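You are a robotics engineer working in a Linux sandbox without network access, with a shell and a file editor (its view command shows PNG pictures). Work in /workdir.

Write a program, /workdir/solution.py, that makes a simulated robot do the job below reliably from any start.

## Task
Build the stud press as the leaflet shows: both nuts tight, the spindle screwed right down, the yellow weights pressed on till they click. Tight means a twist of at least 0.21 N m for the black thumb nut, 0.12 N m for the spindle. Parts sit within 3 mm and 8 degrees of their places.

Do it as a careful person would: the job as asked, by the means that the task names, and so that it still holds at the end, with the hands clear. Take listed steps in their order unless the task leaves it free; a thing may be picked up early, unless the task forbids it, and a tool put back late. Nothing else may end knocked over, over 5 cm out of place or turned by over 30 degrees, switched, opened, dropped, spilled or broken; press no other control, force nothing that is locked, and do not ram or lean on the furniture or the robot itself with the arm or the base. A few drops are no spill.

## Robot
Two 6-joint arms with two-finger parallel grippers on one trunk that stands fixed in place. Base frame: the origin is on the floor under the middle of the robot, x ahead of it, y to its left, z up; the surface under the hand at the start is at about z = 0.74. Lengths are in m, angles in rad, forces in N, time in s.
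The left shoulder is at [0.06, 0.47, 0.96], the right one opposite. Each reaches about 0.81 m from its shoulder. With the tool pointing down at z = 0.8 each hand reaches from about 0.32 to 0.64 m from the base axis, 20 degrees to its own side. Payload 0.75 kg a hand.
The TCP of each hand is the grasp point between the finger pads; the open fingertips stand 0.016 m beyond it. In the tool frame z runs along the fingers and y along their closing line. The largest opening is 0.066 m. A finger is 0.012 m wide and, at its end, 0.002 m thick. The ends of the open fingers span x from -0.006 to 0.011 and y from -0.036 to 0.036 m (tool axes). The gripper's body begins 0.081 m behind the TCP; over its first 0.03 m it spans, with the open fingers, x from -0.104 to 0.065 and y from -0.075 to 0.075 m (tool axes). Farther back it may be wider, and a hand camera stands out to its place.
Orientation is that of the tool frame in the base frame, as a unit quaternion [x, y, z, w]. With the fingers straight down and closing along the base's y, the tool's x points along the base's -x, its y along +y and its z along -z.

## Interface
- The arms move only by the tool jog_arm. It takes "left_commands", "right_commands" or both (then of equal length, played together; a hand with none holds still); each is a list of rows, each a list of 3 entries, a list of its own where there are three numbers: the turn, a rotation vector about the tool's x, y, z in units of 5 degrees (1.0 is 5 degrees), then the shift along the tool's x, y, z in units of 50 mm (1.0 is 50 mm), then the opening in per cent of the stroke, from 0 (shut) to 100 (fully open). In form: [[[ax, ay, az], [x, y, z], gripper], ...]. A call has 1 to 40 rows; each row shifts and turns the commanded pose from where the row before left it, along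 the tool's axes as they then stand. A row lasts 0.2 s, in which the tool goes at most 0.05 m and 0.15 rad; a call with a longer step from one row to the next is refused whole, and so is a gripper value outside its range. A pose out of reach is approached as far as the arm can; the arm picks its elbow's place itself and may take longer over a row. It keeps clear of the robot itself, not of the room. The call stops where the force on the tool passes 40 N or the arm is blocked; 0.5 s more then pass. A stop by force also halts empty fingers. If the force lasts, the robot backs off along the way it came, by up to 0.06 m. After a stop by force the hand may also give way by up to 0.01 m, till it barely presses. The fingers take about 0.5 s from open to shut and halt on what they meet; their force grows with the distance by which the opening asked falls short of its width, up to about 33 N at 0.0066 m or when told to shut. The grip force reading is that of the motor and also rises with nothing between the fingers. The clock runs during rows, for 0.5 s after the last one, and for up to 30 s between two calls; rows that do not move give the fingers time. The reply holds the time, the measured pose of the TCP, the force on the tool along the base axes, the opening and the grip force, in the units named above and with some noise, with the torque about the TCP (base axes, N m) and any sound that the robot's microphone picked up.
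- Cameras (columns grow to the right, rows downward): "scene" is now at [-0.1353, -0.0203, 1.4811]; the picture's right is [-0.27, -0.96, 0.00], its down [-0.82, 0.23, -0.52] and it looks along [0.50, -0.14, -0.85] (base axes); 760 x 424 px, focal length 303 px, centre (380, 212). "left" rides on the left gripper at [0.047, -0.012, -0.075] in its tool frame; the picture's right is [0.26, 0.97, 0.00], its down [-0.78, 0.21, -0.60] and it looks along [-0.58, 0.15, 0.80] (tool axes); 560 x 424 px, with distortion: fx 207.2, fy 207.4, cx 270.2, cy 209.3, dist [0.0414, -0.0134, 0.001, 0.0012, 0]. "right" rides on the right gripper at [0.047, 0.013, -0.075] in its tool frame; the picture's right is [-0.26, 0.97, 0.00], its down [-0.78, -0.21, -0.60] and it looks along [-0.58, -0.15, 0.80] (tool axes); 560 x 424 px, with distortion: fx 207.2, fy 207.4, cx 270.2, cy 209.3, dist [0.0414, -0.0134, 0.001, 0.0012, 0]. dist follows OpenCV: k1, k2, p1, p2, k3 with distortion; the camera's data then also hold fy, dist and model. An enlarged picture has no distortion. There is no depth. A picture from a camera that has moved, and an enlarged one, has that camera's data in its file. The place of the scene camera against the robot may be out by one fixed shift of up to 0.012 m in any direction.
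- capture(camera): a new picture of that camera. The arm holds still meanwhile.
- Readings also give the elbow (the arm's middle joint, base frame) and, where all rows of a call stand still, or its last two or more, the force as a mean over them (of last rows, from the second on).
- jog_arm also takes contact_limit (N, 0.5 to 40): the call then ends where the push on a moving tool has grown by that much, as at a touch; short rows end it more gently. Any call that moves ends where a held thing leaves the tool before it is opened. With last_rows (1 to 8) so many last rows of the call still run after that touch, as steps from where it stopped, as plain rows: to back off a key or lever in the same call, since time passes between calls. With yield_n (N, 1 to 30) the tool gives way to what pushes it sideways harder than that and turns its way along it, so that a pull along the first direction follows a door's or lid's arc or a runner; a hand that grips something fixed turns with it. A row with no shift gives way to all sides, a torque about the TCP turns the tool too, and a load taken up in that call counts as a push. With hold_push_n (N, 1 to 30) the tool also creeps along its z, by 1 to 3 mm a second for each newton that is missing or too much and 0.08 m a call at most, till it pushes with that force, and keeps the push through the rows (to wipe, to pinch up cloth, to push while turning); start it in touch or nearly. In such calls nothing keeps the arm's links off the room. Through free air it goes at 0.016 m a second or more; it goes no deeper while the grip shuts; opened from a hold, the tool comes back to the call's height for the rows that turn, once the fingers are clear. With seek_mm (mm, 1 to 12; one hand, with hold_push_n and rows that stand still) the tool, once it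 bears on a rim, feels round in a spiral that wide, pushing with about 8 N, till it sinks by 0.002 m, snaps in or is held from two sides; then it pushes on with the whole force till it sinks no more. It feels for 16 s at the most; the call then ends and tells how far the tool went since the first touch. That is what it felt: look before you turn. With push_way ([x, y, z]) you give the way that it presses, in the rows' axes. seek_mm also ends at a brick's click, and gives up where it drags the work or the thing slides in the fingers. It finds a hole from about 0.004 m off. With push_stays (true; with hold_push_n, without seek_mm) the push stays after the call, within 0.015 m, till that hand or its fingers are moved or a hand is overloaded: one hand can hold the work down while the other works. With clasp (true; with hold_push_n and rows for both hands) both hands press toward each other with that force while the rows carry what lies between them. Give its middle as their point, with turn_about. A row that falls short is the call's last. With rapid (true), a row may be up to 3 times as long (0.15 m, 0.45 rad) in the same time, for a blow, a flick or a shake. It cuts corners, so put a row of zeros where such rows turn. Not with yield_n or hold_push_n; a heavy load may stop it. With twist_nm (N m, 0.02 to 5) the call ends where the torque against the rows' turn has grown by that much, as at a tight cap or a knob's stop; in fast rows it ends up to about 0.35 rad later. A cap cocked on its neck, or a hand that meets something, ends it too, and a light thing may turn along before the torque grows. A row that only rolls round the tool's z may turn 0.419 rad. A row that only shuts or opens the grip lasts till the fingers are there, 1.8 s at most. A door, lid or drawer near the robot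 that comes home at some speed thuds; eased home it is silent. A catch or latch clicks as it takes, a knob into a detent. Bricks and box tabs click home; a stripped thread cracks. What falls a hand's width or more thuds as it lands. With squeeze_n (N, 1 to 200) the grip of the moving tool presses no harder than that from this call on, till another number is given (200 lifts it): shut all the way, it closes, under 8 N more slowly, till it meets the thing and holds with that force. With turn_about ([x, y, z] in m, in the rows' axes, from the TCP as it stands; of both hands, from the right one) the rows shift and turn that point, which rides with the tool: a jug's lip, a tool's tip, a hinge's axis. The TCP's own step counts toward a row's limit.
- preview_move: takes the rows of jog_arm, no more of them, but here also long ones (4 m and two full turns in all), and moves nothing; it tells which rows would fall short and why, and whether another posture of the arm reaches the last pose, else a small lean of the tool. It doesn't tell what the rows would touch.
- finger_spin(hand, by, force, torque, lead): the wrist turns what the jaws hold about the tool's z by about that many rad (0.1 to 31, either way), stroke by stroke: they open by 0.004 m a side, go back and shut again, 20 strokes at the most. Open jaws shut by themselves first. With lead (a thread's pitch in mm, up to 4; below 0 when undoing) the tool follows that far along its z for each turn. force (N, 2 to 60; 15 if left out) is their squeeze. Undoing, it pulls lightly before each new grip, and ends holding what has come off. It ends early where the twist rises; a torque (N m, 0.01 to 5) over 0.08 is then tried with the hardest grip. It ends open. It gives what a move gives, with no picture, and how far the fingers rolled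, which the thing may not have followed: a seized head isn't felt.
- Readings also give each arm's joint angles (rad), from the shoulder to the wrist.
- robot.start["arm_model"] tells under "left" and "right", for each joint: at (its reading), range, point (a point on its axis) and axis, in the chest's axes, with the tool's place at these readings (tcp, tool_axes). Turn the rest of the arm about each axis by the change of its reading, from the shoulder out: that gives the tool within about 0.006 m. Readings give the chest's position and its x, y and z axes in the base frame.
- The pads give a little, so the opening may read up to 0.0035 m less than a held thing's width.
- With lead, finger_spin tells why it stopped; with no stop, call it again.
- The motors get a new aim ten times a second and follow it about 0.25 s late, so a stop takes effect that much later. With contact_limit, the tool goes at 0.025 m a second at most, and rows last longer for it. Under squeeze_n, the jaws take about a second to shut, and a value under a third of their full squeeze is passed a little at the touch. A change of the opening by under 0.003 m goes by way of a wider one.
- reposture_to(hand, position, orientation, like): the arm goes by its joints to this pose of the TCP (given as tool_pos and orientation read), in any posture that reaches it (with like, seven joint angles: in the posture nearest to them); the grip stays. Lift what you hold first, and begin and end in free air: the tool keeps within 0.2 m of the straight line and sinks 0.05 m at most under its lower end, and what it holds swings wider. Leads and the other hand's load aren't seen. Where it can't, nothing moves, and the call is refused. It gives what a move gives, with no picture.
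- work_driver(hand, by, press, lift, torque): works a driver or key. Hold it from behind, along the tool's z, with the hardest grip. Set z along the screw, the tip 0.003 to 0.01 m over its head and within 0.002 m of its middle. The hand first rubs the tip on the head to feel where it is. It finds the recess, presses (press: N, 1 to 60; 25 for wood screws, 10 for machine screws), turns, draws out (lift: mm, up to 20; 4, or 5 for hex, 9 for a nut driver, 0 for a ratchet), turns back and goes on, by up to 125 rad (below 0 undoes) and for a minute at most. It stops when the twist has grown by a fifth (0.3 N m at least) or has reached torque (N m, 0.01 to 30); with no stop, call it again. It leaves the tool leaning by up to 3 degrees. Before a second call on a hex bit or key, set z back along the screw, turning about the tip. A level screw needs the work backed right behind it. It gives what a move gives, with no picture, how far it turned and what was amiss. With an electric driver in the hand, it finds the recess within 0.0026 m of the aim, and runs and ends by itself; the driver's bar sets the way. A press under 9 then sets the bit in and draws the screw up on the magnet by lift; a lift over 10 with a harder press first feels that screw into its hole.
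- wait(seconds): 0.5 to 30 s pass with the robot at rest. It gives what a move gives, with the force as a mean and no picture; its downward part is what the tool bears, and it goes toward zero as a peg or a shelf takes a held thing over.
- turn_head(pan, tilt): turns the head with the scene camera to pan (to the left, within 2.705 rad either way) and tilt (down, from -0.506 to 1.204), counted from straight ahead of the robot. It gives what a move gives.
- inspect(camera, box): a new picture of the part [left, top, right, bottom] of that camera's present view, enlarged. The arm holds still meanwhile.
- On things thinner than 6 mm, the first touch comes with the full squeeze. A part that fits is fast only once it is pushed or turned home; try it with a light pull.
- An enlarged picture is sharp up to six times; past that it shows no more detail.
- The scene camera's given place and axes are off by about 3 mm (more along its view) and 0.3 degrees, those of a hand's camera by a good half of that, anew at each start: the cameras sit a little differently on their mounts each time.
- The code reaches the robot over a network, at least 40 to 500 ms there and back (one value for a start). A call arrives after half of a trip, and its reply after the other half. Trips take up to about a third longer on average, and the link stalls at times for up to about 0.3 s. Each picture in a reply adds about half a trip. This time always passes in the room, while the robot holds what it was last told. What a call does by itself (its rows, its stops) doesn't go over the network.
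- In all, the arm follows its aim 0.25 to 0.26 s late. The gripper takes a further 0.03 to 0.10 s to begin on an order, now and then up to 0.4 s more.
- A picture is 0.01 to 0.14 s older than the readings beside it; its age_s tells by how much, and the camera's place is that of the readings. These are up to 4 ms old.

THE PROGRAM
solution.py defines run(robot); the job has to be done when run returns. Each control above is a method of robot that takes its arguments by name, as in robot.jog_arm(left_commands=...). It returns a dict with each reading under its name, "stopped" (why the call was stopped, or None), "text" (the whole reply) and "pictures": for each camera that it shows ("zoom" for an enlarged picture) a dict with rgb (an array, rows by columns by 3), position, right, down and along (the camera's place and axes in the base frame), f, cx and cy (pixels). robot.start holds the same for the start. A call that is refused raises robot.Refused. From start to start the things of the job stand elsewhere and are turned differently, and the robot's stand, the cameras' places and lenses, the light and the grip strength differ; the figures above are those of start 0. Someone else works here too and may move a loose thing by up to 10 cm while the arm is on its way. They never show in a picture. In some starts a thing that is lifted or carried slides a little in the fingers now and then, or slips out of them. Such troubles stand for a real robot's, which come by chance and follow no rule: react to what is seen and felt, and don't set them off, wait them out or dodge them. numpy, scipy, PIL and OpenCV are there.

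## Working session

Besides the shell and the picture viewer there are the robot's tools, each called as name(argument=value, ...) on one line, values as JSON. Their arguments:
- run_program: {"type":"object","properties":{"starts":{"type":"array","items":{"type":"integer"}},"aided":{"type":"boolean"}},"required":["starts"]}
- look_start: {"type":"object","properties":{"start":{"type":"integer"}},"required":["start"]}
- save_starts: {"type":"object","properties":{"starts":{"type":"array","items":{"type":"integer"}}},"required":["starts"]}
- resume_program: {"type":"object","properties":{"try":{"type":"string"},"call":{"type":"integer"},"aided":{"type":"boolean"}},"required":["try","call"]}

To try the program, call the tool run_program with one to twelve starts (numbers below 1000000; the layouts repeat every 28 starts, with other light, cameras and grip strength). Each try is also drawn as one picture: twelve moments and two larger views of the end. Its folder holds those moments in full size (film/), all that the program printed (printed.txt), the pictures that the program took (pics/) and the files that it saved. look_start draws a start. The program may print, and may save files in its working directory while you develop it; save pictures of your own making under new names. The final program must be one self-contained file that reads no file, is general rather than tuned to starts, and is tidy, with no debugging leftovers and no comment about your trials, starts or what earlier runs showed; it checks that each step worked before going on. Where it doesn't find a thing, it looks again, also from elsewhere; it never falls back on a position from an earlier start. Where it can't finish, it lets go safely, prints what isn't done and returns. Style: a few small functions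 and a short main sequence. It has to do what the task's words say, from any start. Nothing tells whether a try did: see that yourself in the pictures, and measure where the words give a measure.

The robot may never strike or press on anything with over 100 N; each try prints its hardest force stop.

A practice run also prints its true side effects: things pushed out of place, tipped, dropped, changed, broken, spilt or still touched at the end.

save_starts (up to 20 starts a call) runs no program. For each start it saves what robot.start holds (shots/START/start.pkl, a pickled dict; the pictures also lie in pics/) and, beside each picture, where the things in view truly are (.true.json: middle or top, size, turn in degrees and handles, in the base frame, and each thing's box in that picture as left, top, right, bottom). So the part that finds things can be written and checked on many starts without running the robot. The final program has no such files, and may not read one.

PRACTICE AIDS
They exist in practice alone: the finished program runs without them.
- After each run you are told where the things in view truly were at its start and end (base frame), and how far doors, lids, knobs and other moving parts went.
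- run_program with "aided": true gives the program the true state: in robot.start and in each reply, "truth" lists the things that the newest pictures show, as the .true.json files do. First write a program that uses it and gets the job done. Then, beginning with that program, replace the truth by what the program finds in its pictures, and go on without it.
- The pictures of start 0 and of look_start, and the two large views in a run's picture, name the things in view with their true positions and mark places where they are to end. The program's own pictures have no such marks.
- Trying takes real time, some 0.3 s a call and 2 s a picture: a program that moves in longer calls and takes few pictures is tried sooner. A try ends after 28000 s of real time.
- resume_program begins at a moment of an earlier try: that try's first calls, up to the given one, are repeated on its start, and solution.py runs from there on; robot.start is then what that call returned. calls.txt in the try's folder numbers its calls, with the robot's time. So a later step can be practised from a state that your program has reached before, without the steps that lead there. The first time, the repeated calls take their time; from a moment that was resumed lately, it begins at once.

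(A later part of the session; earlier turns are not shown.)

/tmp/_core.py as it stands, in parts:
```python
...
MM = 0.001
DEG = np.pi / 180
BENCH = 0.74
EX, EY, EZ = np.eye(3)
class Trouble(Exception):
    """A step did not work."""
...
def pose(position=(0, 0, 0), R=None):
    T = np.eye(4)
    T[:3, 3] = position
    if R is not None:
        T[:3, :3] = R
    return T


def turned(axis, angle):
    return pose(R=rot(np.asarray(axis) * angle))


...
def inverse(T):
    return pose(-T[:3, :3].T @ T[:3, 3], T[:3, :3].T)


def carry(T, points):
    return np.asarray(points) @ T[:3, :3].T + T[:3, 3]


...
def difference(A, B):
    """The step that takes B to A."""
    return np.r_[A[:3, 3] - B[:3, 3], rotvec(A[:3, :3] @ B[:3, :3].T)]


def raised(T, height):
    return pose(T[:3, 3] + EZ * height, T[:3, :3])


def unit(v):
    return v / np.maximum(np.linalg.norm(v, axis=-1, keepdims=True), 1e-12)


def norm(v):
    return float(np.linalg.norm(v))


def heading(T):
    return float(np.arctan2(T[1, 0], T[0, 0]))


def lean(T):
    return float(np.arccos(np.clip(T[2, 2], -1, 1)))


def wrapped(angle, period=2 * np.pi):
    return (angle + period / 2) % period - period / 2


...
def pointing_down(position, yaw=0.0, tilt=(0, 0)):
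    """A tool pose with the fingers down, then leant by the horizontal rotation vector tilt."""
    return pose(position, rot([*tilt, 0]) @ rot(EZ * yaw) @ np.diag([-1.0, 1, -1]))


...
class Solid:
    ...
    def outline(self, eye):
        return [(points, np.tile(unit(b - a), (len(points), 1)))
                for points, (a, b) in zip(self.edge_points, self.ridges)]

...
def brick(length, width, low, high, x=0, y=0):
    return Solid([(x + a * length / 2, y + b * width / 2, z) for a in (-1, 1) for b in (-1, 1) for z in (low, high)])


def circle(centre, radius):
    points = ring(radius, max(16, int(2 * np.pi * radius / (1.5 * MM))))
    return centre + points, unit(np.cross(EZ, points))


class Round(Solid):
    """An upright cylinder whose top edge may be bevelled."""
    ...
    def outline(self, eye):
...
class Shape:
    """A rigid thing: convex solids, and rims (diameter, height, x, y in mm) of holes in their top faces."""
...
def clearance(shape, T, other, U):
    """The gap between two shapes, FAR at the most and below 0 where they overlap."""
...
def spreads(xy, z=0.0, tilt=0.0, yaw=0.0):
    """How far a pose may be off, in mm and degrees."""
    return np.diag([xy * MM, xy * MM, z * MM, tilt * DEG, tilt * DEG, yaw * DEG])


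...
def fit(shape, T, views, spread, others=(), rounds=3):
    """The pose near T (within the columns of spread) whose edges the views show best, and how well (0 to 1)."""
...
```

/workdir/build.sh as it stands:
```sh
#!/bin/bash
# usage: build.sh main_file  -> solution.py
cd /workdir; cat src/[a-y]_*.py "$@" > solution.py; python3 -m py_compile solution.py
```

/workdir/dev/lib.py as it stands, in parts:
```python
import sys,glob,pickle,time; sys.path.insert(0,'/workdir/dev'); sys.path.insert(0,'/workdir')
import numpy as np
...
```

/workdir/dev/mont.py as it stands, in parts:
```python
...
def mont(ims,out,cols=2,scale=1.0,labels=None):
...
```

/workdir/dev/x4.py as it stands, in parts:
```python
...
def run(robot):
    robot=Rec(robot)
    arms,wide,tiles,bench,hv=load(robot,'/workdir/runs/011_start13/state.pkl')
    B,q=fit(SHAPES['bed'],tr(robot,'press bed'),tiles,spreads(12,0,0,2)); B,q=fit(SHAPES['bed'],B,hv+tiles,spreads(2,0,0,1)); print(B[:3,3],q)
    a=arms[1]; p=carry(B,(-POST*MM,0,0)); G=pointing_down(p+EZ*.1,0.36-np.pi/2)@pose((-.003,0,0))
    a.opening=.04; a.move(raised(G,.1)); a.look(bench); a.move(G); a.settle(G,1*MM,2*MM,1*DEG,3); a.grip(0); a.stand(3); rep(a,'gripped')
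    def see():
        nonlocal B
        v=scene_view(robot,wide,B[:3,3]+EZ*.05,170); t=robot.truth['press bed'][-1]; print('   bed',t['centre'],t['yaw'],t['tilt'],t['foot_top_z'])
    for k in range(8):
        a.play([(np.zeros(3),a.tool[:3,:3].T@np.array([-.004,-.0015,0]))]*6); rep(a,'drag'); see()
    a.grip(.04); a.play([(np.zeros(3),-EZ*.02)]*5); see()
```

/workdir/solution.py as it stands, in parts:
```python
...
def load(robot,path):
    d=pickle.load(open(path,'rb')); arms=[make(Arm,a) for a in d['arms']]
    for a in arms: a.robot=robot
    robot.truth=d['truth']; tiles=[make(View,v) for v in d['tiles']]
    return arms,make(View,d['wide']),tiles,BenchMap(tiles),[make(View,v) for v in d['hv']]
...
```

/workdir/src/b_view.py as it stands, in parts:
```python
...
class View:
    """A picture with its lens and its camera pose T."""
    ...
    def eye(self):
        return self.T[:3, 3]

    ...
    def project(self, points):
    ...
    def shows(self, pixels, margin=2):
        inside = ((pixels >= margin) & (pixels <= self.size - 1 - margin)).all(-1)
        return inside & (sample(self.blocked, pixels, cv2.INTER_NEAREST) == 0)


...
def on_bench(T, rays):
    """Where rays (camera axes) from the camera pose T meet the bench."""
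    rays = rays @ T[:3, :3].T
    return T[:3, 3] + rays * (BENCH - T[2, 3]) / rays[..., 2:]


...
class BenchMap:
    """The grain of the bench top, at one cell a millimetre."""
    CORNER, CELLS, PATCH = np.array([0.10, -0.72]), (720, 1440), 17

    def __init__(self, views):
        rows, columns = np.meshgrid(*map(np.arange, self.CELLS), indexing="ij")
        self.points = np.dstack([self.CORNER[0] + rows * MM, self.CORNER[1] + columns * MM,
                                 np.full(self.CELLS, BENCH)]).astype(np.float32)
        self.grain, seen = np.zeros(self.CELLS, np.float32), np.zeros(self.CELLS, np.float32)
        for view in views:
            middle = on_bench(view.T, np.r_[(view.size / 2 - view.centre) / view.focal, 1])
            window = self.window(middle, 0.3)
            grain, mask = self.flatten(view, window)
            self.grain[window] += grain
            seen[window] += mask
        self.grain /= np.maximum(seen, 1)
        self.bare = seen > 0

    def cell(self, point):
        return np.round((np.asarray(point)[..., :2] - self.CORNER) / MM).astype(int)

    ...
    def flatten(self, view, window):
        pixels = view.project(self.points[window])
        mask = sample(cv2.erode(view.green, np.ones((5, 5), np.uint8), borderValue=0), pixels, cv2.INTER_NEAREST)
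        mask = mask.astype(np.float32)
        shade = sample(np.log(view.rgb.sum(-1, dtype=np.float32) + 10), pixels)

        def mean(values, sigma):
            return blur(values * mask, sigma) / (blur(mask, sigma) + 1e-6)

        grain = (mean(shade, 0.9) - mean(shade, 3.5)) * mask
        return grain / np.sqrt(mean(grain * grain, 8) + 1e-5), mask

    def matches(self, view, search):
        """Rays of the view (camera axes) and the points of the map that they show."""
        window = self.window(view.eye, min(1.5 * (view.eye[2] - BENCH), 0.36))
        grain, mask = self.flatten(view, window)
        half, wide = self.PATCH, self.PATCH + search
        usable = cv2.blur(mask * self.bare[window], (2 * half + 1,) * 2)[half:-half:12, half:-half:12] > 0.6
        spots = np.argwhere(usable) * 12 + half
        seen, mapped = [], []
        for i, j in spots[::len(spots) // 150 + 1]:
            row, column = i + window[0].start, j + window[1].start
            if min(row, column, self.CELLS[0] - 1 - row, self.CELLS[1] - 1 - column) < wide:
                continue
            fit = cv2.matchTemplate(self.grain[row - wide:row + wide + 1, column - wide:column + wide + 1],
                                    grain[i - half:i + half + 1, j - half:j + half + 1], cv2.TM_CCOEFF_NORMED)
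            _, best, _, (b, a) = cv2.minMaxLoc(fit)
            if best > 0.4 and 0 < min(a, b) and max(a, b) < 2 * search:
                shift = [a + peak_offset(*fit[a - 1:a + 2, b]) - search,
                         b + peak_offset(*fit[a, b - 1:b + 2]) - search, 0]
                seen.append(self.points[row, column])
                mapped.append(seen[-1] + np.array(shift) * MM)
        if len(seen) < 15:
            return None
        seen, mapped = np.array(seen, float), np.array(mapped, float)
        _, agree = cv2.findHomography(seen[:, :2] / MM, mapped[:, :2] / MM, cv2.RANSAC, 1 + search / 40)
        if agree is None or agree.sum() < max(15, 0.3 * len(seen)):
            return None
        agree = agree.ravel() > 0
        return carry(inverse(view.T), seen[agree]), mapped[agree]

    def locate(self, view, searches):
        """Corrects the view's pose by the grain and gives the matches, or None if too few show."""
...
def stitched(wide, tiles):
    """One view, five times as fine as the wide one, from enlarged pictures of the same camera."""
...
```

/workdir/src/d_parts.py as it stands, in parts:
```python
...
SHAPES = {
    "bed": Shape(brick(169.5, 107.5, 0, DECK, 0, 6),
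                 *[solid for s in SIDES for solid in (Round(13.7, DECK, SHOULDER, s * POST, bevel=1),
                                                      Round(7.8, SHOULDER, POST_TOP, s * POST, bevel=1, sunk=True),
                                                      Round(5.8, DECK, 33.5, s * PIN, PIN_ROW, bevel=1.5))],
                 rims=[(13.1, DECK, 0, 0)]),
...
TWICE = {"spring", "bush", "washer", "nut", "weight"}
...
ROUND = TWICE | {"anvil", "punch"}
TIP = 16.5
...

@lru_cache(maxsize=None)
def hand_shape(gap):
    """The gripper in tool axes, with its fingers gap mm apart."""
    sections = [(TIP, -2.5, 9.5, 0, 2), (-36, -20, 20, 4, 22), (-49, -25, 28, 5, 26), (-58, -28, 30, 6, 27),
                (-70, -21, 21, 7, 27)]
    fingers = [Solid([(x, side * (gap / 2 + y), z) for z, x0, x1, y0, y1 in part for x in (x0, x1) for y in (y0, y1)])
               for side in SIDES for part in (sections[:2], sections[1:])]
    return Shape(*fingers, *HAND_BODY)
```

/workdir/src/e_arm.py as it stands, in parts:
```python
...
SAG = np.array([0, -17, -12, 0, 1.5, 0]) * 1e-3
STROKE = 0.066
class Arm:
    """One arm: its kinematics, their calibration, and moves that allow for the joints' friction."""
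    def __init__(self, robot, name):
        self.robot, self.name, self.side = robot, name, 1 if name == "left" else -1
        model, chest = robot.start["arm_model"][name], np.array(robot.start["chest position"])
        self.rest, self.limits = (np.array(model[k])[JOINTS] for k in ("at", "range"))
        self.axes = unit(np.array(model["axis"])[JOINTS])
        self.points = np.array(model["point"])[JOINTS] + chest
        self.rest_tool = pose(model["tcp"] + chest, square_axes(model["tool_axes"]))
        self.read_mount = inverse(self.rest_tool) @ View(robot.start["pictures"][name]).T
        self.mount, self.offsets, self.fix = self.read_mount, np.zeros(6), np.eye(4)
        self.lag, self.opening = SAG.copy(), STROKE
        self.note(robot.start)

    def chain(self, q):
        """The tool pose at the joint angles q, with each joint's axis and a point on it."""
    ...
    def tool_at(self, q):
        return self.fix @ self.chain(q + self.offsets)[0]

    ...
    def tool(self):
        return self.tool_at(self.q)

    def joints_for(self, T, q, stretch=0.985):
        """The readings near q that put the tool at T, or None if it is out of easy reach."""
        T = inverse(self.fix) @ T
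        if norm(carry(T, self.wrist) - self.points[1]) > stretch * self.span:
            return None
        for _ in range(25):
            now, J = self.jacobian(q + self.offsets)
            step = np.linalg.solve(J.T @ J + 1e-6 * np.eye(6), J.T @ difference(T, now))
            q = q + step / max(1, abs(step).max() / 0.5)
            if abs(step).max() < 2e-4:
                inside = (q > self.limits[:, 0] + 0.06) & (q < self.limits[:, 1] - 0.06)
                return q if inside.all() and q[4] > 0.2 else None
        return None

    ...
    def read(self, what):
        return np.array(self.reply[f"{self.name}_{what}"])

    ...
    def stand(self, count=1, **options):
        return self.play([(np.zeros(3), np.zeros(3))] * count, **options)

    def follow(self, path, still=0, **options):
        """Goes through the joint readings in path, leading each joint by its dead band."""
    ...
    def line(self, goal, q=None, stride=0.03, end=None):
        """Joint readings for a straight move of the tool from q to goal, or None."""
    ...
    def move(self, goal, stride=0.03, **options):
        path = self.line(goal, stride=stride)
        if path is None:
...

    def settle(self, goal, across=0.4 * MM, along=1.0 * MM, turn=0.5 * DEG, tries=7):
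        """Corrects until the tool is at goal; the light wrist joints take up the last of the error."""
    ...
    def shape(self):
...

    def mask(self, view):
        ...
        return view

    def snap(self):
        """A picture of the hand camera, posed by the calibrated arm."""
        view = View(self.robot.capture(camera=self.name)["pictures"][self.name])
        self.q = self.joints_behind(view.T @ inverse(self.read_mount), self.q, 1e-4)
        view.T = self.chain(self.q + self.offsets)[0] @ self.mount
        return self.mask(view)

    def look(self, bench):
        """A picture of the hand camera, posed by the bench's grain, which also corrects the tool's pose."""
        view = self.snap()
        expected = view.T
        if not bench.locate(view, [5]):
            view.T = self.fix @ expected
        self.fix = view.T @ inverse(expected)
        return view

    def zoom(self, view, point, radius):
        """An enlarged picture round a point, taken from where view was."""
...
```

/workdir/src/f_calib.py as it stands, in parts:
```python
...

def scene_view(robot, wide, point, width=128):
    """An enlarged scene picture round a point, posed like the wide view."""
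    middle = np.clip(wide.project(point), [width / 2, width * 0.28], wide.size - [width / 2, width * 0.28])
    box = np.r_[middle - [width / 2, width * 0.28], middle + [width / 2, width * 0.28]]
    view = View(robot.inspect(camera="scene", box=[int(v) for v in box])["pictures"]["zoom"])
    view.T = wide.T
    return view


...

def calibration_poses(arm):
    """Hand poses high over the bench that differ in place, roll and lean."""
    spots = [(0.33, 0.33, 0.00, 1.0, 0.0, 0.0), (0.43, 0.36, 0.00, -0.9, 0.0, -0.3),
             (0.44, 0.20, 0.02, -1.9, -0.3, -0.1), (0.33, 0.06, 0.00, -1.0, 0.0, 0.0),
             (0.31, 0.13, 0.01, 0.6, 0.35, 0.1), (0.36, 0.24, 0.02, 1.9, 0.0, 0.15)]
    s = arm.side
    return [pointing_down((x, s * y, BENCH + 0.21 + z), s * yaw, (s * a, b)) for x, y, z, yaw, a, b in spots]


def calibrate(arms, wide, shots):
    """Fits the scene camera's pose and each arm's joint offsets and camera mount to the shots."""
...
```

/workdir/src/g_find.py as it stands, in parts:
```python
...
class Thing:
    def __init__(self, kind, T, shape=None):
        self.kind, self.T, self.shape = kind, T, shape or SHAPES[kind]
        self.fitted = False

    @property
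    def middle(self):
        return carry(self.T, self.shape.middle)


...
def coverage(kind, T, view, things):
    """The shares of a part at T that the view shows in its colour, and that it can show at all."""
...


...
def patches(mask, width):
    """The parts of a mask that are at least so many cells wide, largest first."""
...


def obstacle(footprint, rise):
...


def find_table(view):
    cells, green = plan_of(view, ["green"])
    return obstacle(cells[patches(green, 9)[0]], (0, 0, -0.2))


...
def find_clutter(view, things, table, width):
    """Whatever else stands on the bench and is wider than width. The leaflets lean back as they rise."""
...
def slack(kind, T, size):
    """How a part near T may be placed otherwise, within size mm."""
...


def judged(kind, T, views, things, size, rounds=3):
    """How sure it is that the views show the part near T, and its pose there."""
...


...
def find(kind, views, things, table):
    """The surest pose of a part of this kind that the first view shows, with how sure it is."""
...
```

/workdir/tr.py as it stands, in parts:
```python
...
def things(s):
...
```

View /workdir/pics/m.png

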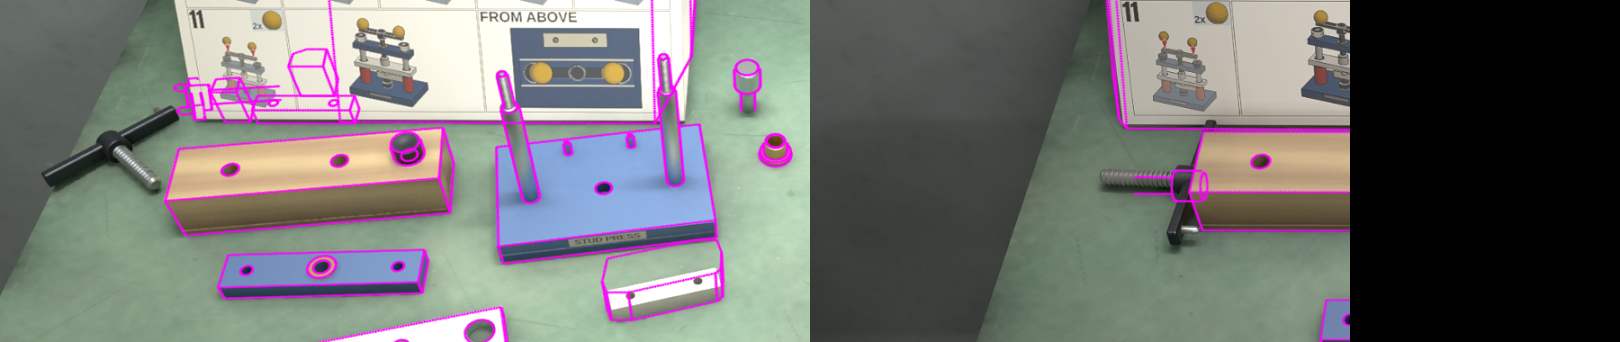

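```bash
cd /workdir; python3 - <<'E'
p='src/g_find.py'; s=open(p).read()
s=s.replace('''    return obstacle(cells[patches(green, 9)[0]], (0, 0, -0.2))''','''    top = cells[patches(green, 9)[0]]
    return obstacle(np.vstack([top, top * (0, 1, 1) + EX * top[:, 0].max()]), (0, 0, -0.2))''')
open(p,'w').write(s)

p='src/b_view.py'; s=open(p).read()
a=s.index('    def __init__(self, views):'); b=s.index('    def cell(self')
s=s[:a]+'''    def __init__(self, view):
        self.grain, self.bare = self.flatten(view, tuple(slice(0, n) for n in self.CELLS))

    def point(self, row, column):
        return np.stack([self.CORNER[0] + row * MM, self.CORNER[1] + column * MM, BENCH + 0 * row], -1)

'''+s[b:]
s=s.replace("        pixels = view.project(self.points[window])\n","        pixels = view.project(self.point(*np.mgrid[window]))\n")
s=s.replace("        mask = mask.astype(np.float32)\n","        mask = (mask & view.shows(pixels)).astype(np.float32)\n")
s=s.replace("seen.append(self.points[row, column])","seen.append(self.point(row, column))")
s=s.replace("np.array([0.10, -0.72]), (720, 1440), 17","np.array([0.15, -0.68]), (660, 1300), 17")
open(p,'w').write(s)

p='src/e_arm.py'; s=open(p).read()
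s=s.replace('''        self.lag, self.opening = SAG.copy(), STROKE
''','''        self.lag, self.opening, self.bench_tone = SAG.copy(), STROKE, None
        self.load, self.load_pose = None, None
''')
s=s.replace('''        T = inverse(self.fix) @ T
        if norm(carry(T, self.wrist) - self.points[1]) > stretch * self.span:
            return None
''','''        if self.stretch(T) > stretch:
            return None
        T = inverse(self.fix) @ T
''')
s=s.replace('''    @property
    def wrist(self):
        return carry(inverse(self.rest_tool), self.points[4])
''','''    def posture(self, T):
        """The readings that put the tool at T in the arm's usual posture, or None."""
        q, out = np.array([0, 0.5, 1.1, 0, 1.4, 0]), self.outreach(T)
        if self.stretch(T) > 0.985 or norm(out[:2]) < 0.17:
            return None
        q[0] = np.arctan2(*np.cross(out, self.axes[0])[:2] * (-1, -1)) * 0
        for k, now in ((0, lambda U: self.outreach(U)), (5, lambda U: U[:3, 0])):
            U, axes, _ = self.chain(q)
            q[k] = np.arctan2(np.cross(now(U), now(T)) @ axes[k], np.cross(now(U), axes[k]) @ np.cross(now(T), axes[k]))
        return self.joints_for(T, q)

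    def outreach(self, T):
        """From the shoulder to the wrist, with the tool at T."""
        return carry(inverse(self.fix) @ T @ inverse(self.rest_tool), self.points[4]) - self.points[1]

    def stretch(self, T):
        return norm(self.outreach(T)) / self.span

    def drawn_in(self, T):
        """T, moved toward the shoulder as far as it takes to reach it."""
        out = self.outreach(T)
        excess = norm(out[:2]) - np.sqrt((0.975 * self.span) ** 2 - out[2] ** 2)
        return pose(T[:3, 3] - unit(out * (1, 1, 0)) * max(excess, 0), T[:3, :3])

    def bodies(self, q, gap):
        """The shapes of hand, forearm and load, with their poses."""
        T, (_, _, points) = self.tool_at(q), self.chain(q + self.offsets)
        along = unit(points[3] - points[4])
        across = unit(np.cross(EZ, along))
        found = [(hand_shape(round(gap / MM), 3), T), (FOREARM, pose(points[4], np.column_stack([across, np.cross(along, across), along])))]
        return found + ([(self.load.shape, T @ self.load_pose)] if self.load else [])
''')
s=s.replace("        q[0] = np.arctan2(*np.cross(out, self.axes[0])[:2] * (-1, -1)) * 0\n","")
s=s.replace('''                inside = (q >''','''                q[5] = wrapped(q[5])
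                inside = (q >''')
s=s.replace('''        view.T = self.chain(self.q + self.offsets)[0] @ self.mount
''','''        view.T = self.chain(self.q + self.offsets)[0] @ self.mount
        if self.bench_tone is not None:
            view.bench_tone = self.bench_tone
''')
s=s.replace('''        self.fix = view.T @ inverse(expected)
''','''        self.fix = view.T @ inverse(expected)
''')
open(p,'w').write(s)

p='src/d_parts.py'; s=open(p).read()
s=s.replace('''def hand_shape(gap):
    """The gripper in tool axes, with its fingers gap mm apart."""
    sections = [(TIP, -2.5''','''def hand_shape(gap, short=0):
    """The gripper in tool axes, with its fingers gap mm apart and short mm taken off their tips."""
    sections = [(TIP - short, -2.5''')
s=s.replace('''

@lru_cache(maxsize=None)
def hand_shape''','''FOREARM = Shape(Round(76, -35, 260))
PLINTH = Shape(brick(400, 1300, 500, 835, -15))


@lru_cache(maxsize=None)
def hand_shape''')
open(p,'w').write(s)

p='src/f_calib.py'; s=open(p).read()
a=s.index('def scene_view'); b=s.index('def calibration_poses')
s=s[:a]+'''def scene_picture(robot, wide):
    """The bench as the scene camera shows it in enlarged pictures."""
    size, tiles = np.array([152, 85]), []
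    top, bottom = wide.project([(0.75, 0, BENCH + 0.03), (0.2, 0, BENCH)])[:, 1]
    for row in np.linspace(top, bottom - size[1], int((bottom - top - 5) / (size[1] - 5)) + 1):
        x = on_bench(wide.T, np.r_[0, (row + size[1] - wide.centre[1]) / wide.focal[1], 1])[0]
        left, right = wide.project([(x + 0.05, 0.52, BENCH), (x + 0.05, -0.56, BENCH)])[:, 0]
        for column in np.linspace(left, right - size[0], int((right - left - 5) / (size[0] - 5)) + 1):
            box = [int(v) for v in np.r_[column, row, (column, row) + size]]
            tiles.append(View(robot.inspect(camera="scene", box=box)["pictures"]["zoom"]))
    return stitched(wide, tiles)


'''+s[b:]
open(p,'w').write(s)
E
cat > src/h_cell.py <<'E'

# ---------------------------------------------------------------- the robot at its bench

SEARCH_ORDER = ["bed", "block", 70 * MM, "cross bar", "ram plate", "rest", "spring", "weight", "fence", 36 * MM,
                "anvil", "nut", "bush", "washer", "spindle", "punch", 14 * MM]
SURE = 0.3


class Cell:
    """The arms, the bench, and all that is known to stand on it."""

    def __init__(self, robot):
        self.robot, self.arms, self.things = robot, [Arm(robot, "left"), Arm(robot, "right")], []
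        self.fixtures = [Thing("obstacle", np.eye(4), PLINTH)]

    def all(self, kind):
        return [thing for thing in self.things if thing.kind == kind]

    def other(self, arm):
        return self.arms[arm is self.arms[0]]

    @property
    def bed(self):
        return self.all("bed")[0]

    def besides(self, *things):
        return [thing for thing in self.things if thing not in things]


def parking(arm):
    return pointing_down((0.24, arm.side * 0.47, 1.10))


def learn_bench(cell):
    """Maps the bench and calibrates cameras and arms against each other."""
    for arm in cell.arms:
        arm.move(parking(arm), stride=0.045)
    cell.robot.turn_head(pan=0, tilt=0.9)
    cell.wide = View(cell.robot.capture(camera="scene")["pictures"]["scene"])
    scene, shots = scene_picture(cell.robot, cell.wide), []
    bench = BenchMap(scene)
    for arm in cell.arms:
        tones = []
        for T in calibration_poses(arm):
            arm.move(T, stride=0.045, still=2)
            view = arm.snap()
            found = bench.locate(view, [45, 12, 5])
            if found:
                shots.append((arm, arm.q, *found))
                tones.append(view.bench_tone)
        arm.move(parking(arm), stride=0.045)
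        if len(tones) < 3:
            raise Trouble(f"the {arm.name} hand's camera doesn't make out the bench")
        arm.bench_tone = np.median(tones, 0)
    calibrate(cell.arms, cell.wide, shots)
    cell.table = find_table(cell.wide)
    cell.fixtures.append(cell.table)


def survey(cell):
    """Checks what is known against a new scene picture, and seeks the parts that are missing."""
    for arm in cell.arms:
        park(cell, arm)
    cell.scene = scene_picture(cell.robot, cell.wide)
    cell.bench = BenchMap(cell.scene)
    cell.things = [thing for thing in cell.things if thing.kind != "obstacle"]
    for thing in [thing for thing in cell.things if not thing.fitted]:
        others = cell.besides(thing)
        share, free = coverage(thing.kind, thing.T, cell.scene, others)
        if free > 0.4 and (share < 0.35 * free or judged(thing.kind, thing.T, [cell.scene], others, 2)[0] < 0.22):
            cell.things.remove(thing)
    for kind in SEARCH_ORDER:
        if kind not in SHAPES:
            cell.things += find_clutter(cell.scene, cell.things, cell.table, kind)
        while kind in SHAPES and len(cell.all(kind)) < 1 + (kind in TWICE):
            sure, T = find(kind, [cell.scene], cell.things, cell.table)
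            if sure < SURE:
                break
            cell.things.append(Thing(kind, T))


# ---------------------------------------------------------------- moving among things

def gaps(cell, arm, q, gap, ignore=()):
    """For each thing, how near the arm and its load come to it."""
    bodies = arm.bodies(q, gap)
    return np.array([min(clearance(shape, T, thing.shape, thing.T) for shape, T in bodies)
                     for thing in cell.besides(*ignore) + cell.fixtures])


def route(arm, end, height):
    """Joint readings for going up to a height, across, and down to the readings end."""
    legs, q = [], arm.q
    for foot in (arm.q, end):
        T = arm.tool_at(foot)
        T = arm.drawn_in(raised(T, height - T[2, 3])) if height > T[2, 3] + 1e-4 else T
        top = arm.joints_for(T, foot, 1)
        legs.append(None if top is None else arm.line(T, q, 0.035, top))
        if legs[-1] is None:
            return None
        q = top
    legs.append(arm.line(arm.tool_at(end), q, 0.025, end))
    return legs if legs[-1] else None


def travel(cell, arm, end):
    """Takes the arm to the readings end on the lowest clear route."""
    lowest, found = max(arm.tool[2, 3], arm.tool_at(end)[2, 3]), None
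    for height in np.r_[lowest, np.arange(lowest + 0.025, BENCH + 0.33, 0.025)]:
        found = route(arm, end, height) or found
        if found and all(gaps(cell, arm, q, arm.opening).min() > 16 * MM for q in found[1][:-1][::-1]):
            break
    if not found:
        raise Trouble(f"the {arm.name} arm finds no way there")
    up, across, down = found
    if not arm.follow(up + up[-1:] * (len(up) > 1) + across + across[-1:] * (len(down) > 1) + down, still=1):
        raise Trouble(f"the {arm.name} arm was stopped on its way: {arm.reply['stopped']}")


def park(cell, arm):
    if norm(difference(parking(arm), arm.tool)) > 0.1:
        travel(cell, arm, arm.posture(parking(arm)))


def strain(cell, arm, T, gap, way, ignore=(), limit=np.inf):
    """How awkward it is to hold the tool at T and to draw it back by the shift way; infinite if it can't be done."""
    back = pose(T[:3, 3] + way, T[:3, :3])
    cost = (max(arm.stretch(T), arm.stretch(back), 0.94) - 0.94) ** 2 / 0.03 ** 2 + 0.2 * (1 + T[0, 0])
    q = arm.posture(T) if T[2, 2] < -0.55 and cost < limit else None
    if q is None or arm.joints_for(back, q) is None:
        return np.inf
    cost += (q[5] / 3.5) ** 4 + (max(0.7 - q[4], 0) / 0.3) ** 2
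    for part in (0, 0.5, 1):
        room = gaps(cell, arm, arm.joints_for(pose(T[:3, 3] + way * part, T[:3, :3]), q, 1), gap, ignore)
        cost += np.sum(np.maximum(11 * MM - room, 0) ** 2) / (6 * MM) ** 2 / (1 + 3 * part)
        if room.min() < 2.5 * MM or cost > limit:
            return np.inf
    return cost


def easiest(options, cost_of):
    """The least cost and its option; cost_of is told the cost to beat."""
    found = np.inf, None
    for option in options:
        cost = cost_of(option, found[0])
        if cost < found[0]:
            found = cost, option
    return found
E
cat > src/i_grip.py <<'E'

# ---------------------------------------------------------------- picking up and setting down

PINCH = pose(np.array([3.5, 0, TIP - 3]) * MM)
PINCHES = {  # the height (mm) at which the fingers pinch each part, and its width there
    "anvil": [(18, 24)], "fence": [(8, 18)], "spring": [(34, 26)], "bush": [(10, 20)], "ram plate": [(6.5, 37.7)],
    "punch": [(39, 22), (17, 12)], "cross bar": [(7.5, 31.8)], "washer": [(3.2, 22)], "nut": [(7.5, 27.6)],
    "spindle": [(63, 21.5), (33, 12)], "weight": [(9.5, 29.8)]}
HOVER = 0.05


class Hold:
    """A way to hold a part: the tool's pose in the part's axes, leant from the part's axis by angle."""

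    def __init__(self, height, width, angle):
        self.width, self.angle = width * MM, angle
        self.grip = pointing_down(EZ * height * MM, tilt=(0, angle)) @ inverse(PINCH)
        self.opening = self.width + 13 * MM


@lru_cache(maxsize=None)
def holds(kind):
    angles = sorted(np.arange(-105, 106, 7.5) * DEG, key=abs)
    found = [Hold(height, width, angle) for angle in angles for height, width in PINCHES[kind]]
    return [hold for hold in found if (hold.width > 13 * MM or abs(hold.angle) > 70 * DEG)
            and clearance(hand_shape(round(hold.width / MM) + 4), hold.grip, SHAPES[kind], np.eye(4)) > 0.8 * MM]


def turns(kind, T, free):
    """T, and T turned about the part's axis in the ways that make no difference."""
    return [T @ turned(EZ, angle) for angle in (np.arange(0, 360, 15) * DEG if free or kind in ROUND else (0, np.pi))]


def approach(cell, arm, thing, hold):
    """The cost of taking the thing so, and the tool's pose for it."""
    poses = [T @ hold.grip for T in turns(thing.kind, thing.T, hold.width < 13 * MM)]
    poses = [T for T in poses if abs(T[2, 1]) < 0.4]
    if thing.kind == "spindle":
        poses = [T for T in poses if clearance(hand_shape(round(hold.opening / MM)), T, thing.shape, thing.T) > 3 * MM]
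    return easiest(poses, lambda T, limit: strain(cell, arm, T, hold.opening, -HOVER * T[:3, 2], [thing], limit)
                   + (lean(T @ turned(EX, np.pi)) / (25 * DEG)) ** 2)


def departure(cell, arm, thing, hold, place, rise, early=0.0):
    """The cost of letting go of the thing at a place, or up to early above it, and its pose then."""
    def cost_of(option, limit):
        T, height = option
        penalty = height / 0.012
        return penalty + strain(cell, arm, raised(T, height) @ hold.grip, hold.width + 8 * MM, EZ * (rise - height), [thing], limit - penalty)

    heights = np.linspace(0, early, 1 + min(4, int(early / (2 * MM))))
    cost, found = easiest([(T, h) for h in heights for T in turns(thing.kind, place, thing.kind == "spindle")], cost_of)
    return cost, found and raised(*found)


def measure(cell, arm, thing, spread, hands=()):
    """Looks at a thing with the hand's camera and corrects its pose; says whether it is there."""
    view = arm.look(cell.bench)
    close = arm.zoom(view, thing.middle, thing.shape.radius + abs(spread[:3]).max())
    others = cell.besides(thing)
    hiding = [(other.shape, other.T) for other in others] + [(hand.shape, hand.tool) for hand in hands]
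    T, quality = fit(thing.shape, thing.T, [view, close], spread, hiding)
    share, free = coverage(thing.kind, T, view, others)
    log("measure", thing, T, quality, share, free, view, close)
    if quality < 0.22 or share < 0.3 * free:
        return False
    thing.T = T
    return True


def pick(cell, arm, thing, hold, giver=None):
    """Takes a thing from where it lies, or from the giver's hand."""
    hands = [giver] if giver else []
    grip = inverse(thing.T) @ approach(cell, arm, thing, hold)[1]
    if not giver:
        park(cell, cell.other(arm))
    arm.opening = hold.opening
    travel(cell, arm, arm.posture(thing.T @ grip @ pose(-EZ * HOVER)))
    for distance, size in ((HOVER, 5), (0, 1.5)):
        if not distance:
            arm.move(thing.T @ grip, stride=0.015, still=1)
        if not measure(cell, arm, thing, spreads(size, size, size, size) if giver else slack(thing.kind, thing.T, size), hands):
            raise Trouble(f"the {thing.kind} isn't where it was")
    arm.settle(thing.T @ grip, 0.9 * MM, 1.2 * MM, 1.2 * DEG, 4)
    arm.grip(0)
    arm.stand(2)
    if not -4.5 * MM < arm.gap - hold.width < 2 * MM:
        arm.grip(hold.opening)
        raise Trouble(f"the fingers missed the {thing.kind}")
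    measure(cell, arm, thing, spreads(1.5, 0.4, 1.5, 3 * (thing.kind not in ROUND)), hands)
    cell.things.remove(thing)
    arm.load, arm.load_pose, arm.hold = thing, inverse(arm.tool) @ thing.T, hold
    if not giver:
        arm.move(arm.drawn_in(raised(arm.tool, 0.045)), stride=0.012)


def check_load(cell, arm):
    """Looks at the held part and corrects its pose in the fingers."""
    thing, before = arm.load, arm.load_pose
    if arm.gap < arm.hold.width - 6 * MM:
        arm.load = None
        raise Trouble(f"the {thing.kind} slipped out")
    view = arm.look(cell.bench)
    T = arm.tool @ before
    views = [view, arm.zoom(view, carry(T, thing.shape.middle), thing.shape.radius)]
    axes, lever = arm.tool[:3, :3].T, T[:3, 3] - carry(arm.tool, PINCH[:3, 3])
    spread = np.column_stack([np.r_[axis * size * MM, 0, 0, 0] for axis, size in zip(axes, (2, 0.3, 2))]
                             + [np.r_[np.cross(axis, lever), axis] * size * DEG for axis, size in zip(axes, (0.7, 4, 0.7))])
    T, quality = fit(thing.shape, T, views, spread)
    log("load", thing, T, quality, difference(inverse(arm.tool) @ T, before), 0, *views)
    arm.load_pose = inverse(arm.tool) @ T


def tool_for(arm, T):
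    """The tool's pose that puts its load at T."""
    return T @ inverse(arm.load_pose)


def carried(arm):
    return arm.tool @ arm.load_pose


def release(cell, arm, rise):
    thing = arm.load
    thing.T, arm.load = carried(arm), None
    cell.things.append(thing)
    arm.grip(arm.gap + 9 * MM)
    arm.stand(1)
    arm.move(raised(arm.tool, rise), stride=0.012)
    return thing
E
cat > dev/harness.py <<'E'


import sys,os,time,pickle,glob,io; sys.path.insert(0,'/workdir/dev')
from rec import Rec
np.set_printoptions(precision=1,suppress=True,linewidth=170)
R=None; LOGN=[0]
def clock(): return R.clock if R else 0
def note(*a):
    with open('log.txt','a') as f: print(f'[{R.calls:4d} {clock():6.1f}]',*a,file=f)
def log(tag,thing,T,quality,a,b,*views):
    from mont import mont
    LOGN[0]+=1; name=f'v{R.calls:04d}_{tag}_{thing.kind.replace(" ","")}'
    d=difference(T,thing.T) if tag!='load' else a
    note(tag,thing.kind,T[:3,3]/MM,'lean %.1f'%(lean(T)/DEG),'d',d[:3]/MM,d[3:]/DEG,'q %.2f'%quality,'' if tag=='load' else 'c %.2f/%.2f'%(a,b))
    ims=[]
    for v in views:
        im=v.rgb.copy()
        for x,y in v.project(thing.shape.outline(T,v)[0])[::2]: cv2.circle(im,(int(x*16),int(y*16)),14,(255,0,255),-1,cv2.LINE_AA,4)
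        ims.append(im)
    mont(ims,name+'.jpg',2)
class P(pickle.Pickler):
    def persistent_id(s,o):
        if isinstance(o,type) and o.__module__==Cell.__module__: return ('g',o.__name__)
        if isinstance(o,Rec): return ('r',)
        if isinstance(o,Shape):
            for k,v in SHAPES.items():
                if v is o: return ('s',k)
class U(pickle.Unpickler):
    def persistent_load(s,p): return globals()[p[1]] if p[0]=='g' else R if p[0]=='r' else SHAPES[p[1]]
def _state(o):
    return {k:v for k,v in o.__dict__.items() if k not in('tone','green','light','reply','bench')}
def save(cell,tag):
    import copyreg
    class PP(P):
        def reducer_override(s,o):
            if type(o).__module__==Cell.__module__ and not isinstance(o,type): return (_new,(type(o),),_state(o))
            return NotImplemented
        def persistent_id(s,o):
            if o is _new: return ('g','_new')
            return P.persistent_id(s,o)
    with open(f'state_{R.calls:04d}_{tag}.pkl','wb') as f: PP(f).dump((cell,R.calls,R.truth))
    note('saved',tag)
def _new(c): return c.__new__(c)
def begin(robot,path=None):
    global R
    R=Rec(robot)
    if not path: return Cell(R)
    cell,R.calls,R.truth=U(open(glob.glob('/workdir/runs/'+path+'*')[0],'rb')).load()
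    if hasattr(cell,'scene'): cell.bench=BenchMap(cell.scene)
    return cell
def rep(a,tag): note(tag,a.name,a.tool[:3,3]/MM,'F',a.read('force'),'T',np.round(a.read('torque')*1000),'gap %.1f'%(a.gap/MM),a.reply['stopped'])
E
cat > dev/rec.py <<'E'
import numpy as np
class Rec:
    """counts calls, keeps the latest truth"""
    def __init__(s,robot): s._r=robot; s.start=robot.start; s.Refused=robot.Refused; s.calls=0; s.clock=0; s.truth={}; s._t(robot.start)
    def _t(s,r):
        s.clock=r.get('clock',s.clock)
        for t in r.get('truth',[]):
            L=s.truth.setdefault(t['name'],[])
            L[:]=[u for u in L if np.hypot(*(np.array(u['centre'])-t['centre'])[:2])>0.012]+[t]
    def __getattr__(s,n):
        if n.startswith('__'): raise AttributeError(n)
        def f(**k):
            r=getattr(s._r,n)(**k); s.calls+=1; s._t(r); s.last=r; return r
        return f
E
cat > dev/x5.py <<'E'
def run(robot):
    cell=begin(robot); t0=time.process_time()
    learn_bench(cell); note('cal',time.process_time()-t0); survey(cell); note('survey',time.process_time()-t0)
    for t in cell.things: note(t.kind,t.middle/MM,round(heading(t.T)/DEG),round(lean(t.T)/DEG))
    save(cell,'survey')
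    import resource; note(resource.getrusage(0).ru_maxrss/1e3,'MB')
E
./build.sh dev/harness.py dev/x5.py
```

```text
(no output)
```

run_program(starts=[13,3,0,6])

```text
start 13: the program ran to its end; ended at 83 s after 42 calls; force stops 0; side effects: none; picture: runs/015_start13/film.png
truly, at the start (base frame, m): press bed middle [0.397, 0.015, 0.817], turned 113.0 degrees; black anvil die middle [0.487, 0.193, 0.783], turned -90.0 degrees; white fence bar middle [0.273, 0.095, 0.748], turned 98.0 degrees; ram plate middle [0.312, 0.439, 0.746], turned -6.0 degrees; steel punch die middle [0.43, 0.234, 0.751], turned -88.0 degrees; blue cross bar middle [0.35, 0.286, 0.748], turned -89.0 degrees; red rubber spring middle [0.401, -0.257, 0.762], turned -158.0 degrees; brass guide bush middle [0.321, -0.296, 0.748], turned -115.0 degrees; thick washer middle [0.251, -0.238, 0.755], turned -77.0 degrees; red rubber spring middle [0.425, -0.197, 0.762], turned 113.0 degrees; brass guide bush middle [0.515, -0.233, 0.748], turned 81.0 degrees; thick washer middle [0.305, -0.225, 0.755], turned -77.0 degrees; black thumb nut middle [0.323, -0.12, 0.747], turned -137.0 degrees; black thumb nut middle [0.444, -0.13, 0.747], turned 48.0 degrees; spindle middle [0.487, 0.333, 0.787], turned 0.0 degrees; yellow fly weight middle [0.463, -0.319, 0.753], turned -62.0 degrees
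truly, at the end (base frame, m): press bed middle [0.397, 0.015, 0.817], turned 113.0 degrees; black anvil die middle [0.487, 0.193, 0.783], turned -90.0 degrees; white fence bar middle [0.273, 0.095, 0.748], turned 98.0 degrees; ram plate middle [0.312, 0.439, 0.746], turned -6.0 degrees; steel punch die middle [0.43, 0.234, 0.751], turned -88.0 degrees; blue cross bar middle [0.35, 0.286, 0.748], turned -89.0 degrees; red rubber spring middle [0.401, -0.257, 0.762], turned -158.0 degrees; brass guide bush middle [0.321, -0.296, 0.748], turned -115.0 degrees; thick washer middle [0.251, -0.238, 0.755], turned -77.0 degrees; red rubber spring middle [0.425, -0.197, 0.762], turned 113.0 degrees; brass guide bush middle [0.515, -0.233, 0.748], turned 81.0 degrees; thick washer middle [0.305, -0.225, 0.755], turned -77.0 degrees; black thumb nut middle [0.323, -0.12, 0.747], turned -137.0 degrees; black thumb nut middle [0.444, -0.13, 0.747], turned 48.0 degrees; spindle middle [0.487, 0.333, 0.787], turned 0.0 degrees; yellow fly weight middle [0.463, -0.319, 0.753], turned -62.0 degrees

start 3: the program ran to its end; ended at 80 s after 50 calls; force stops 0; side effects: none; picture: runs/015_start3/film.png
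truly, at the start (base frame, m): press bed middle [0.462, 0.0, 0.817], turned -84.0 degrees; black anvil die middle [0.504, 0.168, 0.783], turned -91.0 degrees; white fence bar middle [0.322, -0.002, 0.748], turned -88.0 degrees; ram plate middle [0.283, 0.206, 0.746], turned -104.0 degrees; steel punch die middle [0.265, 0.133, 0.777], turned 74.0 degrees; blue cross bar middle [0.396, 0.241, 0.748], turned -91.0 degrees; red rubber spring middle [0.334, -0.258, 0.762], turned 153.0 degrees; brass guide bush middle [0.472, -0.303, 0.748], turned -131.0 degrees; thick washer middle [0.278, -0.399, 0.755], turned -56.0 degrees; red rubber spring middle [0.474, -0.138, 0.762], turned -35.0 degrees; brass guide bush middle [0.401, -0.182, 0.748], turned -93.0 degrees; thick washer middle [0.324, -0.368, 0.755], turned -56.0 degrees; black thumb nut middle [0.347, -0.089, 0.747], turned 51.0 degrees; black thumb nut middle [0.262, -0.187, 0.747], turned -178.0 degrees; spindle middle [0.424, 0.35, 0.751], turned -175.0 degrees; yellow fly weight middle [0.565, -0.303, 0.753], turned 114.0 degrees
truly, at the end (base frame, m): press bed middle [0.462, 0.0, 0.817], turned -84.0 degrees; black anvil die middle [0.504, 0.168, 0.783], turned -91.0 degrees; white fence bar middle [0.322, -0.002, 0.748], turned -88.0 degrees; ram plate middle [0.283, 0.206, 0.746], turned -104.0 degrees; steel punch die middle [0.265, 0.133, 0.777], turned 74.0 degrees; blue cross bar middle [0.396, 0.241, 0.748], turned -91.0 degrees; red rubber spring middle [0.334, -0.258, 0.762], turned 153.0 degrees; brass guide bush middle [0.472, -0.303, 0.748], turned -131.0 degrees; thick washer middle [0.278, -0.399, 0.755], turned -56.0 degrees; red rubber spring middle [0.474, -0.138, 0.762], turned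 -35.0 degrees; brass guide bush middle [0.401, -0.182, 0.748], turned -93.0 degrees; thick washer middle [0.324, -0.368, 0.755], turned -56.0 degrees; black thumb nut middle [0.347, -0.089, 0.747], turned 51.0 degrees; black thumb nut middle [0.262, -0.187, 0.747], turned -178.0 degrees; spindle middle [0.424, 0.35, 0.751], turned -175.0 degrees; yellow fly weight middle [0.565, -0.303, 0.753], turned 114.0 degrees

start 0: the program ran to its end; ended at 73 s after 42 calls; force stops 0; side effects: none; picture: runs/015_start0/film.png
truly, at the start (base frame, m): press bed middle [0.5, -0.135, 0.817], turned -175.0 degrees; black anvil die middle [0.564, 0.163, 0.783], turned -85.0 degrees; white fence bar middle [0.684, -0.202, 0.748], turned -10.0 degrees; ram plate middle [0.334, 0.203, 0.746], turned 82.0 degrees; steel punch die middle [0.499, 0.249, 0.751], turned -85.0 degrees; blue cross bar middle [0.414, 0.139, 0.748], turned 95.0 degrees; red rubber spring middle [0.584, -0.332, 0.762], turned -172.0 degrees; brass guide bush middle [0.32, -0.074, 0.748], turned -71.0 degrees; thick washer middle [0.358, -0.263, 0.755], turned -99.0 degrees; red rubber spring middle [0.432, -0.424, 0.762], turned 6.0 degrees; brass guide bush middle [0.626, -0.268, 0.748], turned 83.0 degrees; thick washer middle [0.413, -0.271, 0.755], turned -99.0 degrees; black thumb nut middle [0.302, -0.147, 0.747], turned 155.0 degrees; black thumb nut middle [0.48, -0.29, 0.747], turned 124.0 degrees; spindle middle [0.505, 0.35, 0.751], turned -57.0 degrees; yellow fly weight middle [0.509, -0.379, 0.753], turned -164.0 degrees
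truly, at the end (base frame, m): press bed middle [0.5, -0.135, 0.817], turned -175.0 degrees; black anvil die middle [0.564, 0.163, 0.783], turned -85.0 degrees; white fence bar middle [0.684, -0.202, 0.748], turned -10.0 degrees; ram plate middle [0.334, 0.203, 0.746], turned 82.0 degrees; steel punch die middle [0.499, 0.249, 0.751], turned -85.0 degrees; blue cross bar middle [0.414, 0.139, 0.748], turned 95.0 degrees; red rubber spring middle [0.584, -0.332, 0.762], turned -172.0 degrees; brass guide bush middle [0.32, -0.074, 0.748], turned -71.0 degrees; thick washer middle [0.358, -0.263, 0.755], turned -99.0 degrees; red rubber spring middle [0.432, -0.424, 0.762], turned 6.0 degrees; brass guide bush middle [0.626, -0.268, 0.748], turned 83.0 degrees; thick washer middle [0.413, -0.271, 0.755], turned -99.0 degrees; black thumb nut middle [0.302, -0.147, 0.747], turned 155.0 degrees; black thumb nut middle [0.48, -0.29, 0.747], turned 124.0 degrees; spindle middle [0.505, 0.35, 0.751], turned -57.0 degrees; yellow fly weight middle [0.509, -0.379, 0.753], turned -164.0 degrees

start 6: the program ran to its end; ended at 74 s after 42 calls; force stops 0; side effects: none; picture: runs/015_start6/film.png
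truly, at the start (base frame, m): press bed middle [0.462, 0.045, 0.817], turned -81.0 degrees; black anvil die middle [0.517, 0.207, 0.783], turned -87.0 degrees; white fence bar middle [0.654, -0.087, 0.748], turned 96.0 degrees; ram plate middle [0.348, 0.061, 0.746], turned -90.0 degrees; steel punch die middle [0.325, 0.26, 0.765], turned -10.0 degrees; blue cross bar middle [0.401, 0.266, 0.748], turned -94.0 degrees; red rubber spring middle [0.283, -0.024, 0.762], turned 74.0 degrees; brass guide bush middle [0.369, -0.099, 0.748], turned 8.0 degrees; thick washer middle [0.385, -0.274, 0.755], turned -91.0 degrees; red rubber spring middle [0.327, -0.314, 0.762], turned 164.0 degrees; brass guide bush middle [0.588, -0.05, 0.748], turned 98.0 degrees; thick washer middle [0.441, -0.275, 0.755], turned -91.0 degrees; black thumb nut middle [0.412, -0.152, 0.747], turned 39.0 degrees; black thumb nut middle [0.328, -0.25, 0.747], turned -11.0 degrees; spindle middle [0.444, 0.24, 0.761], turned -51.0 degrees; yellow fly weight middle [0.4, -0.342, 0.753], turned -26.0 degrees
truly, at the end (base frame, m): press bed middle [0.462, 0.045, 0.817], turned -81.0 degrees; black anvil die middle [0.517, 0.207, 0.783], turned -87.0 degrees; white fence bar middle [0.654, -0.087, 0.748], turned 96.0 degrees; ram plate middle [0.348, 0.061, 0.746], turned -90.0 degrees; steel punch die middle [0.325, 0.26, 0.765], turned -10.0 degrees; blue cross bar middle [0.401, 0.266, 0.748], turned -94.0 degrees; red rubber spring middle [0.283, -0.024, 0.762], turned 74.0 degrees; brass guide bush middle [0.369, -0.099, 0.748], turned 8.0 degrees; thick washer middle [0.385, -0.274, 0.755], turned -91.0 degrees; red rubber spring middle [0.327, -0.314, 0.762], turned 164.0 degrees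; brass guide bush middle [0.588, -0.05, 0.748], turned 98.0 degrees; thick washer middle [0.441, -0.275, 0.755], turned -91.0 degrees; black thumb nut middle [0.412, -0.152, 0.747], turned 39.0 degrees; black thumb nut middle [0.328, -0.25, 0.747], turned -11.0 degrees; spindle middle [0.444, 0.24, 0.761], turned -51.0 degrees; yellow fly weight middle [0.4, -0.342, 0.753], turned -26.0 degrees
```

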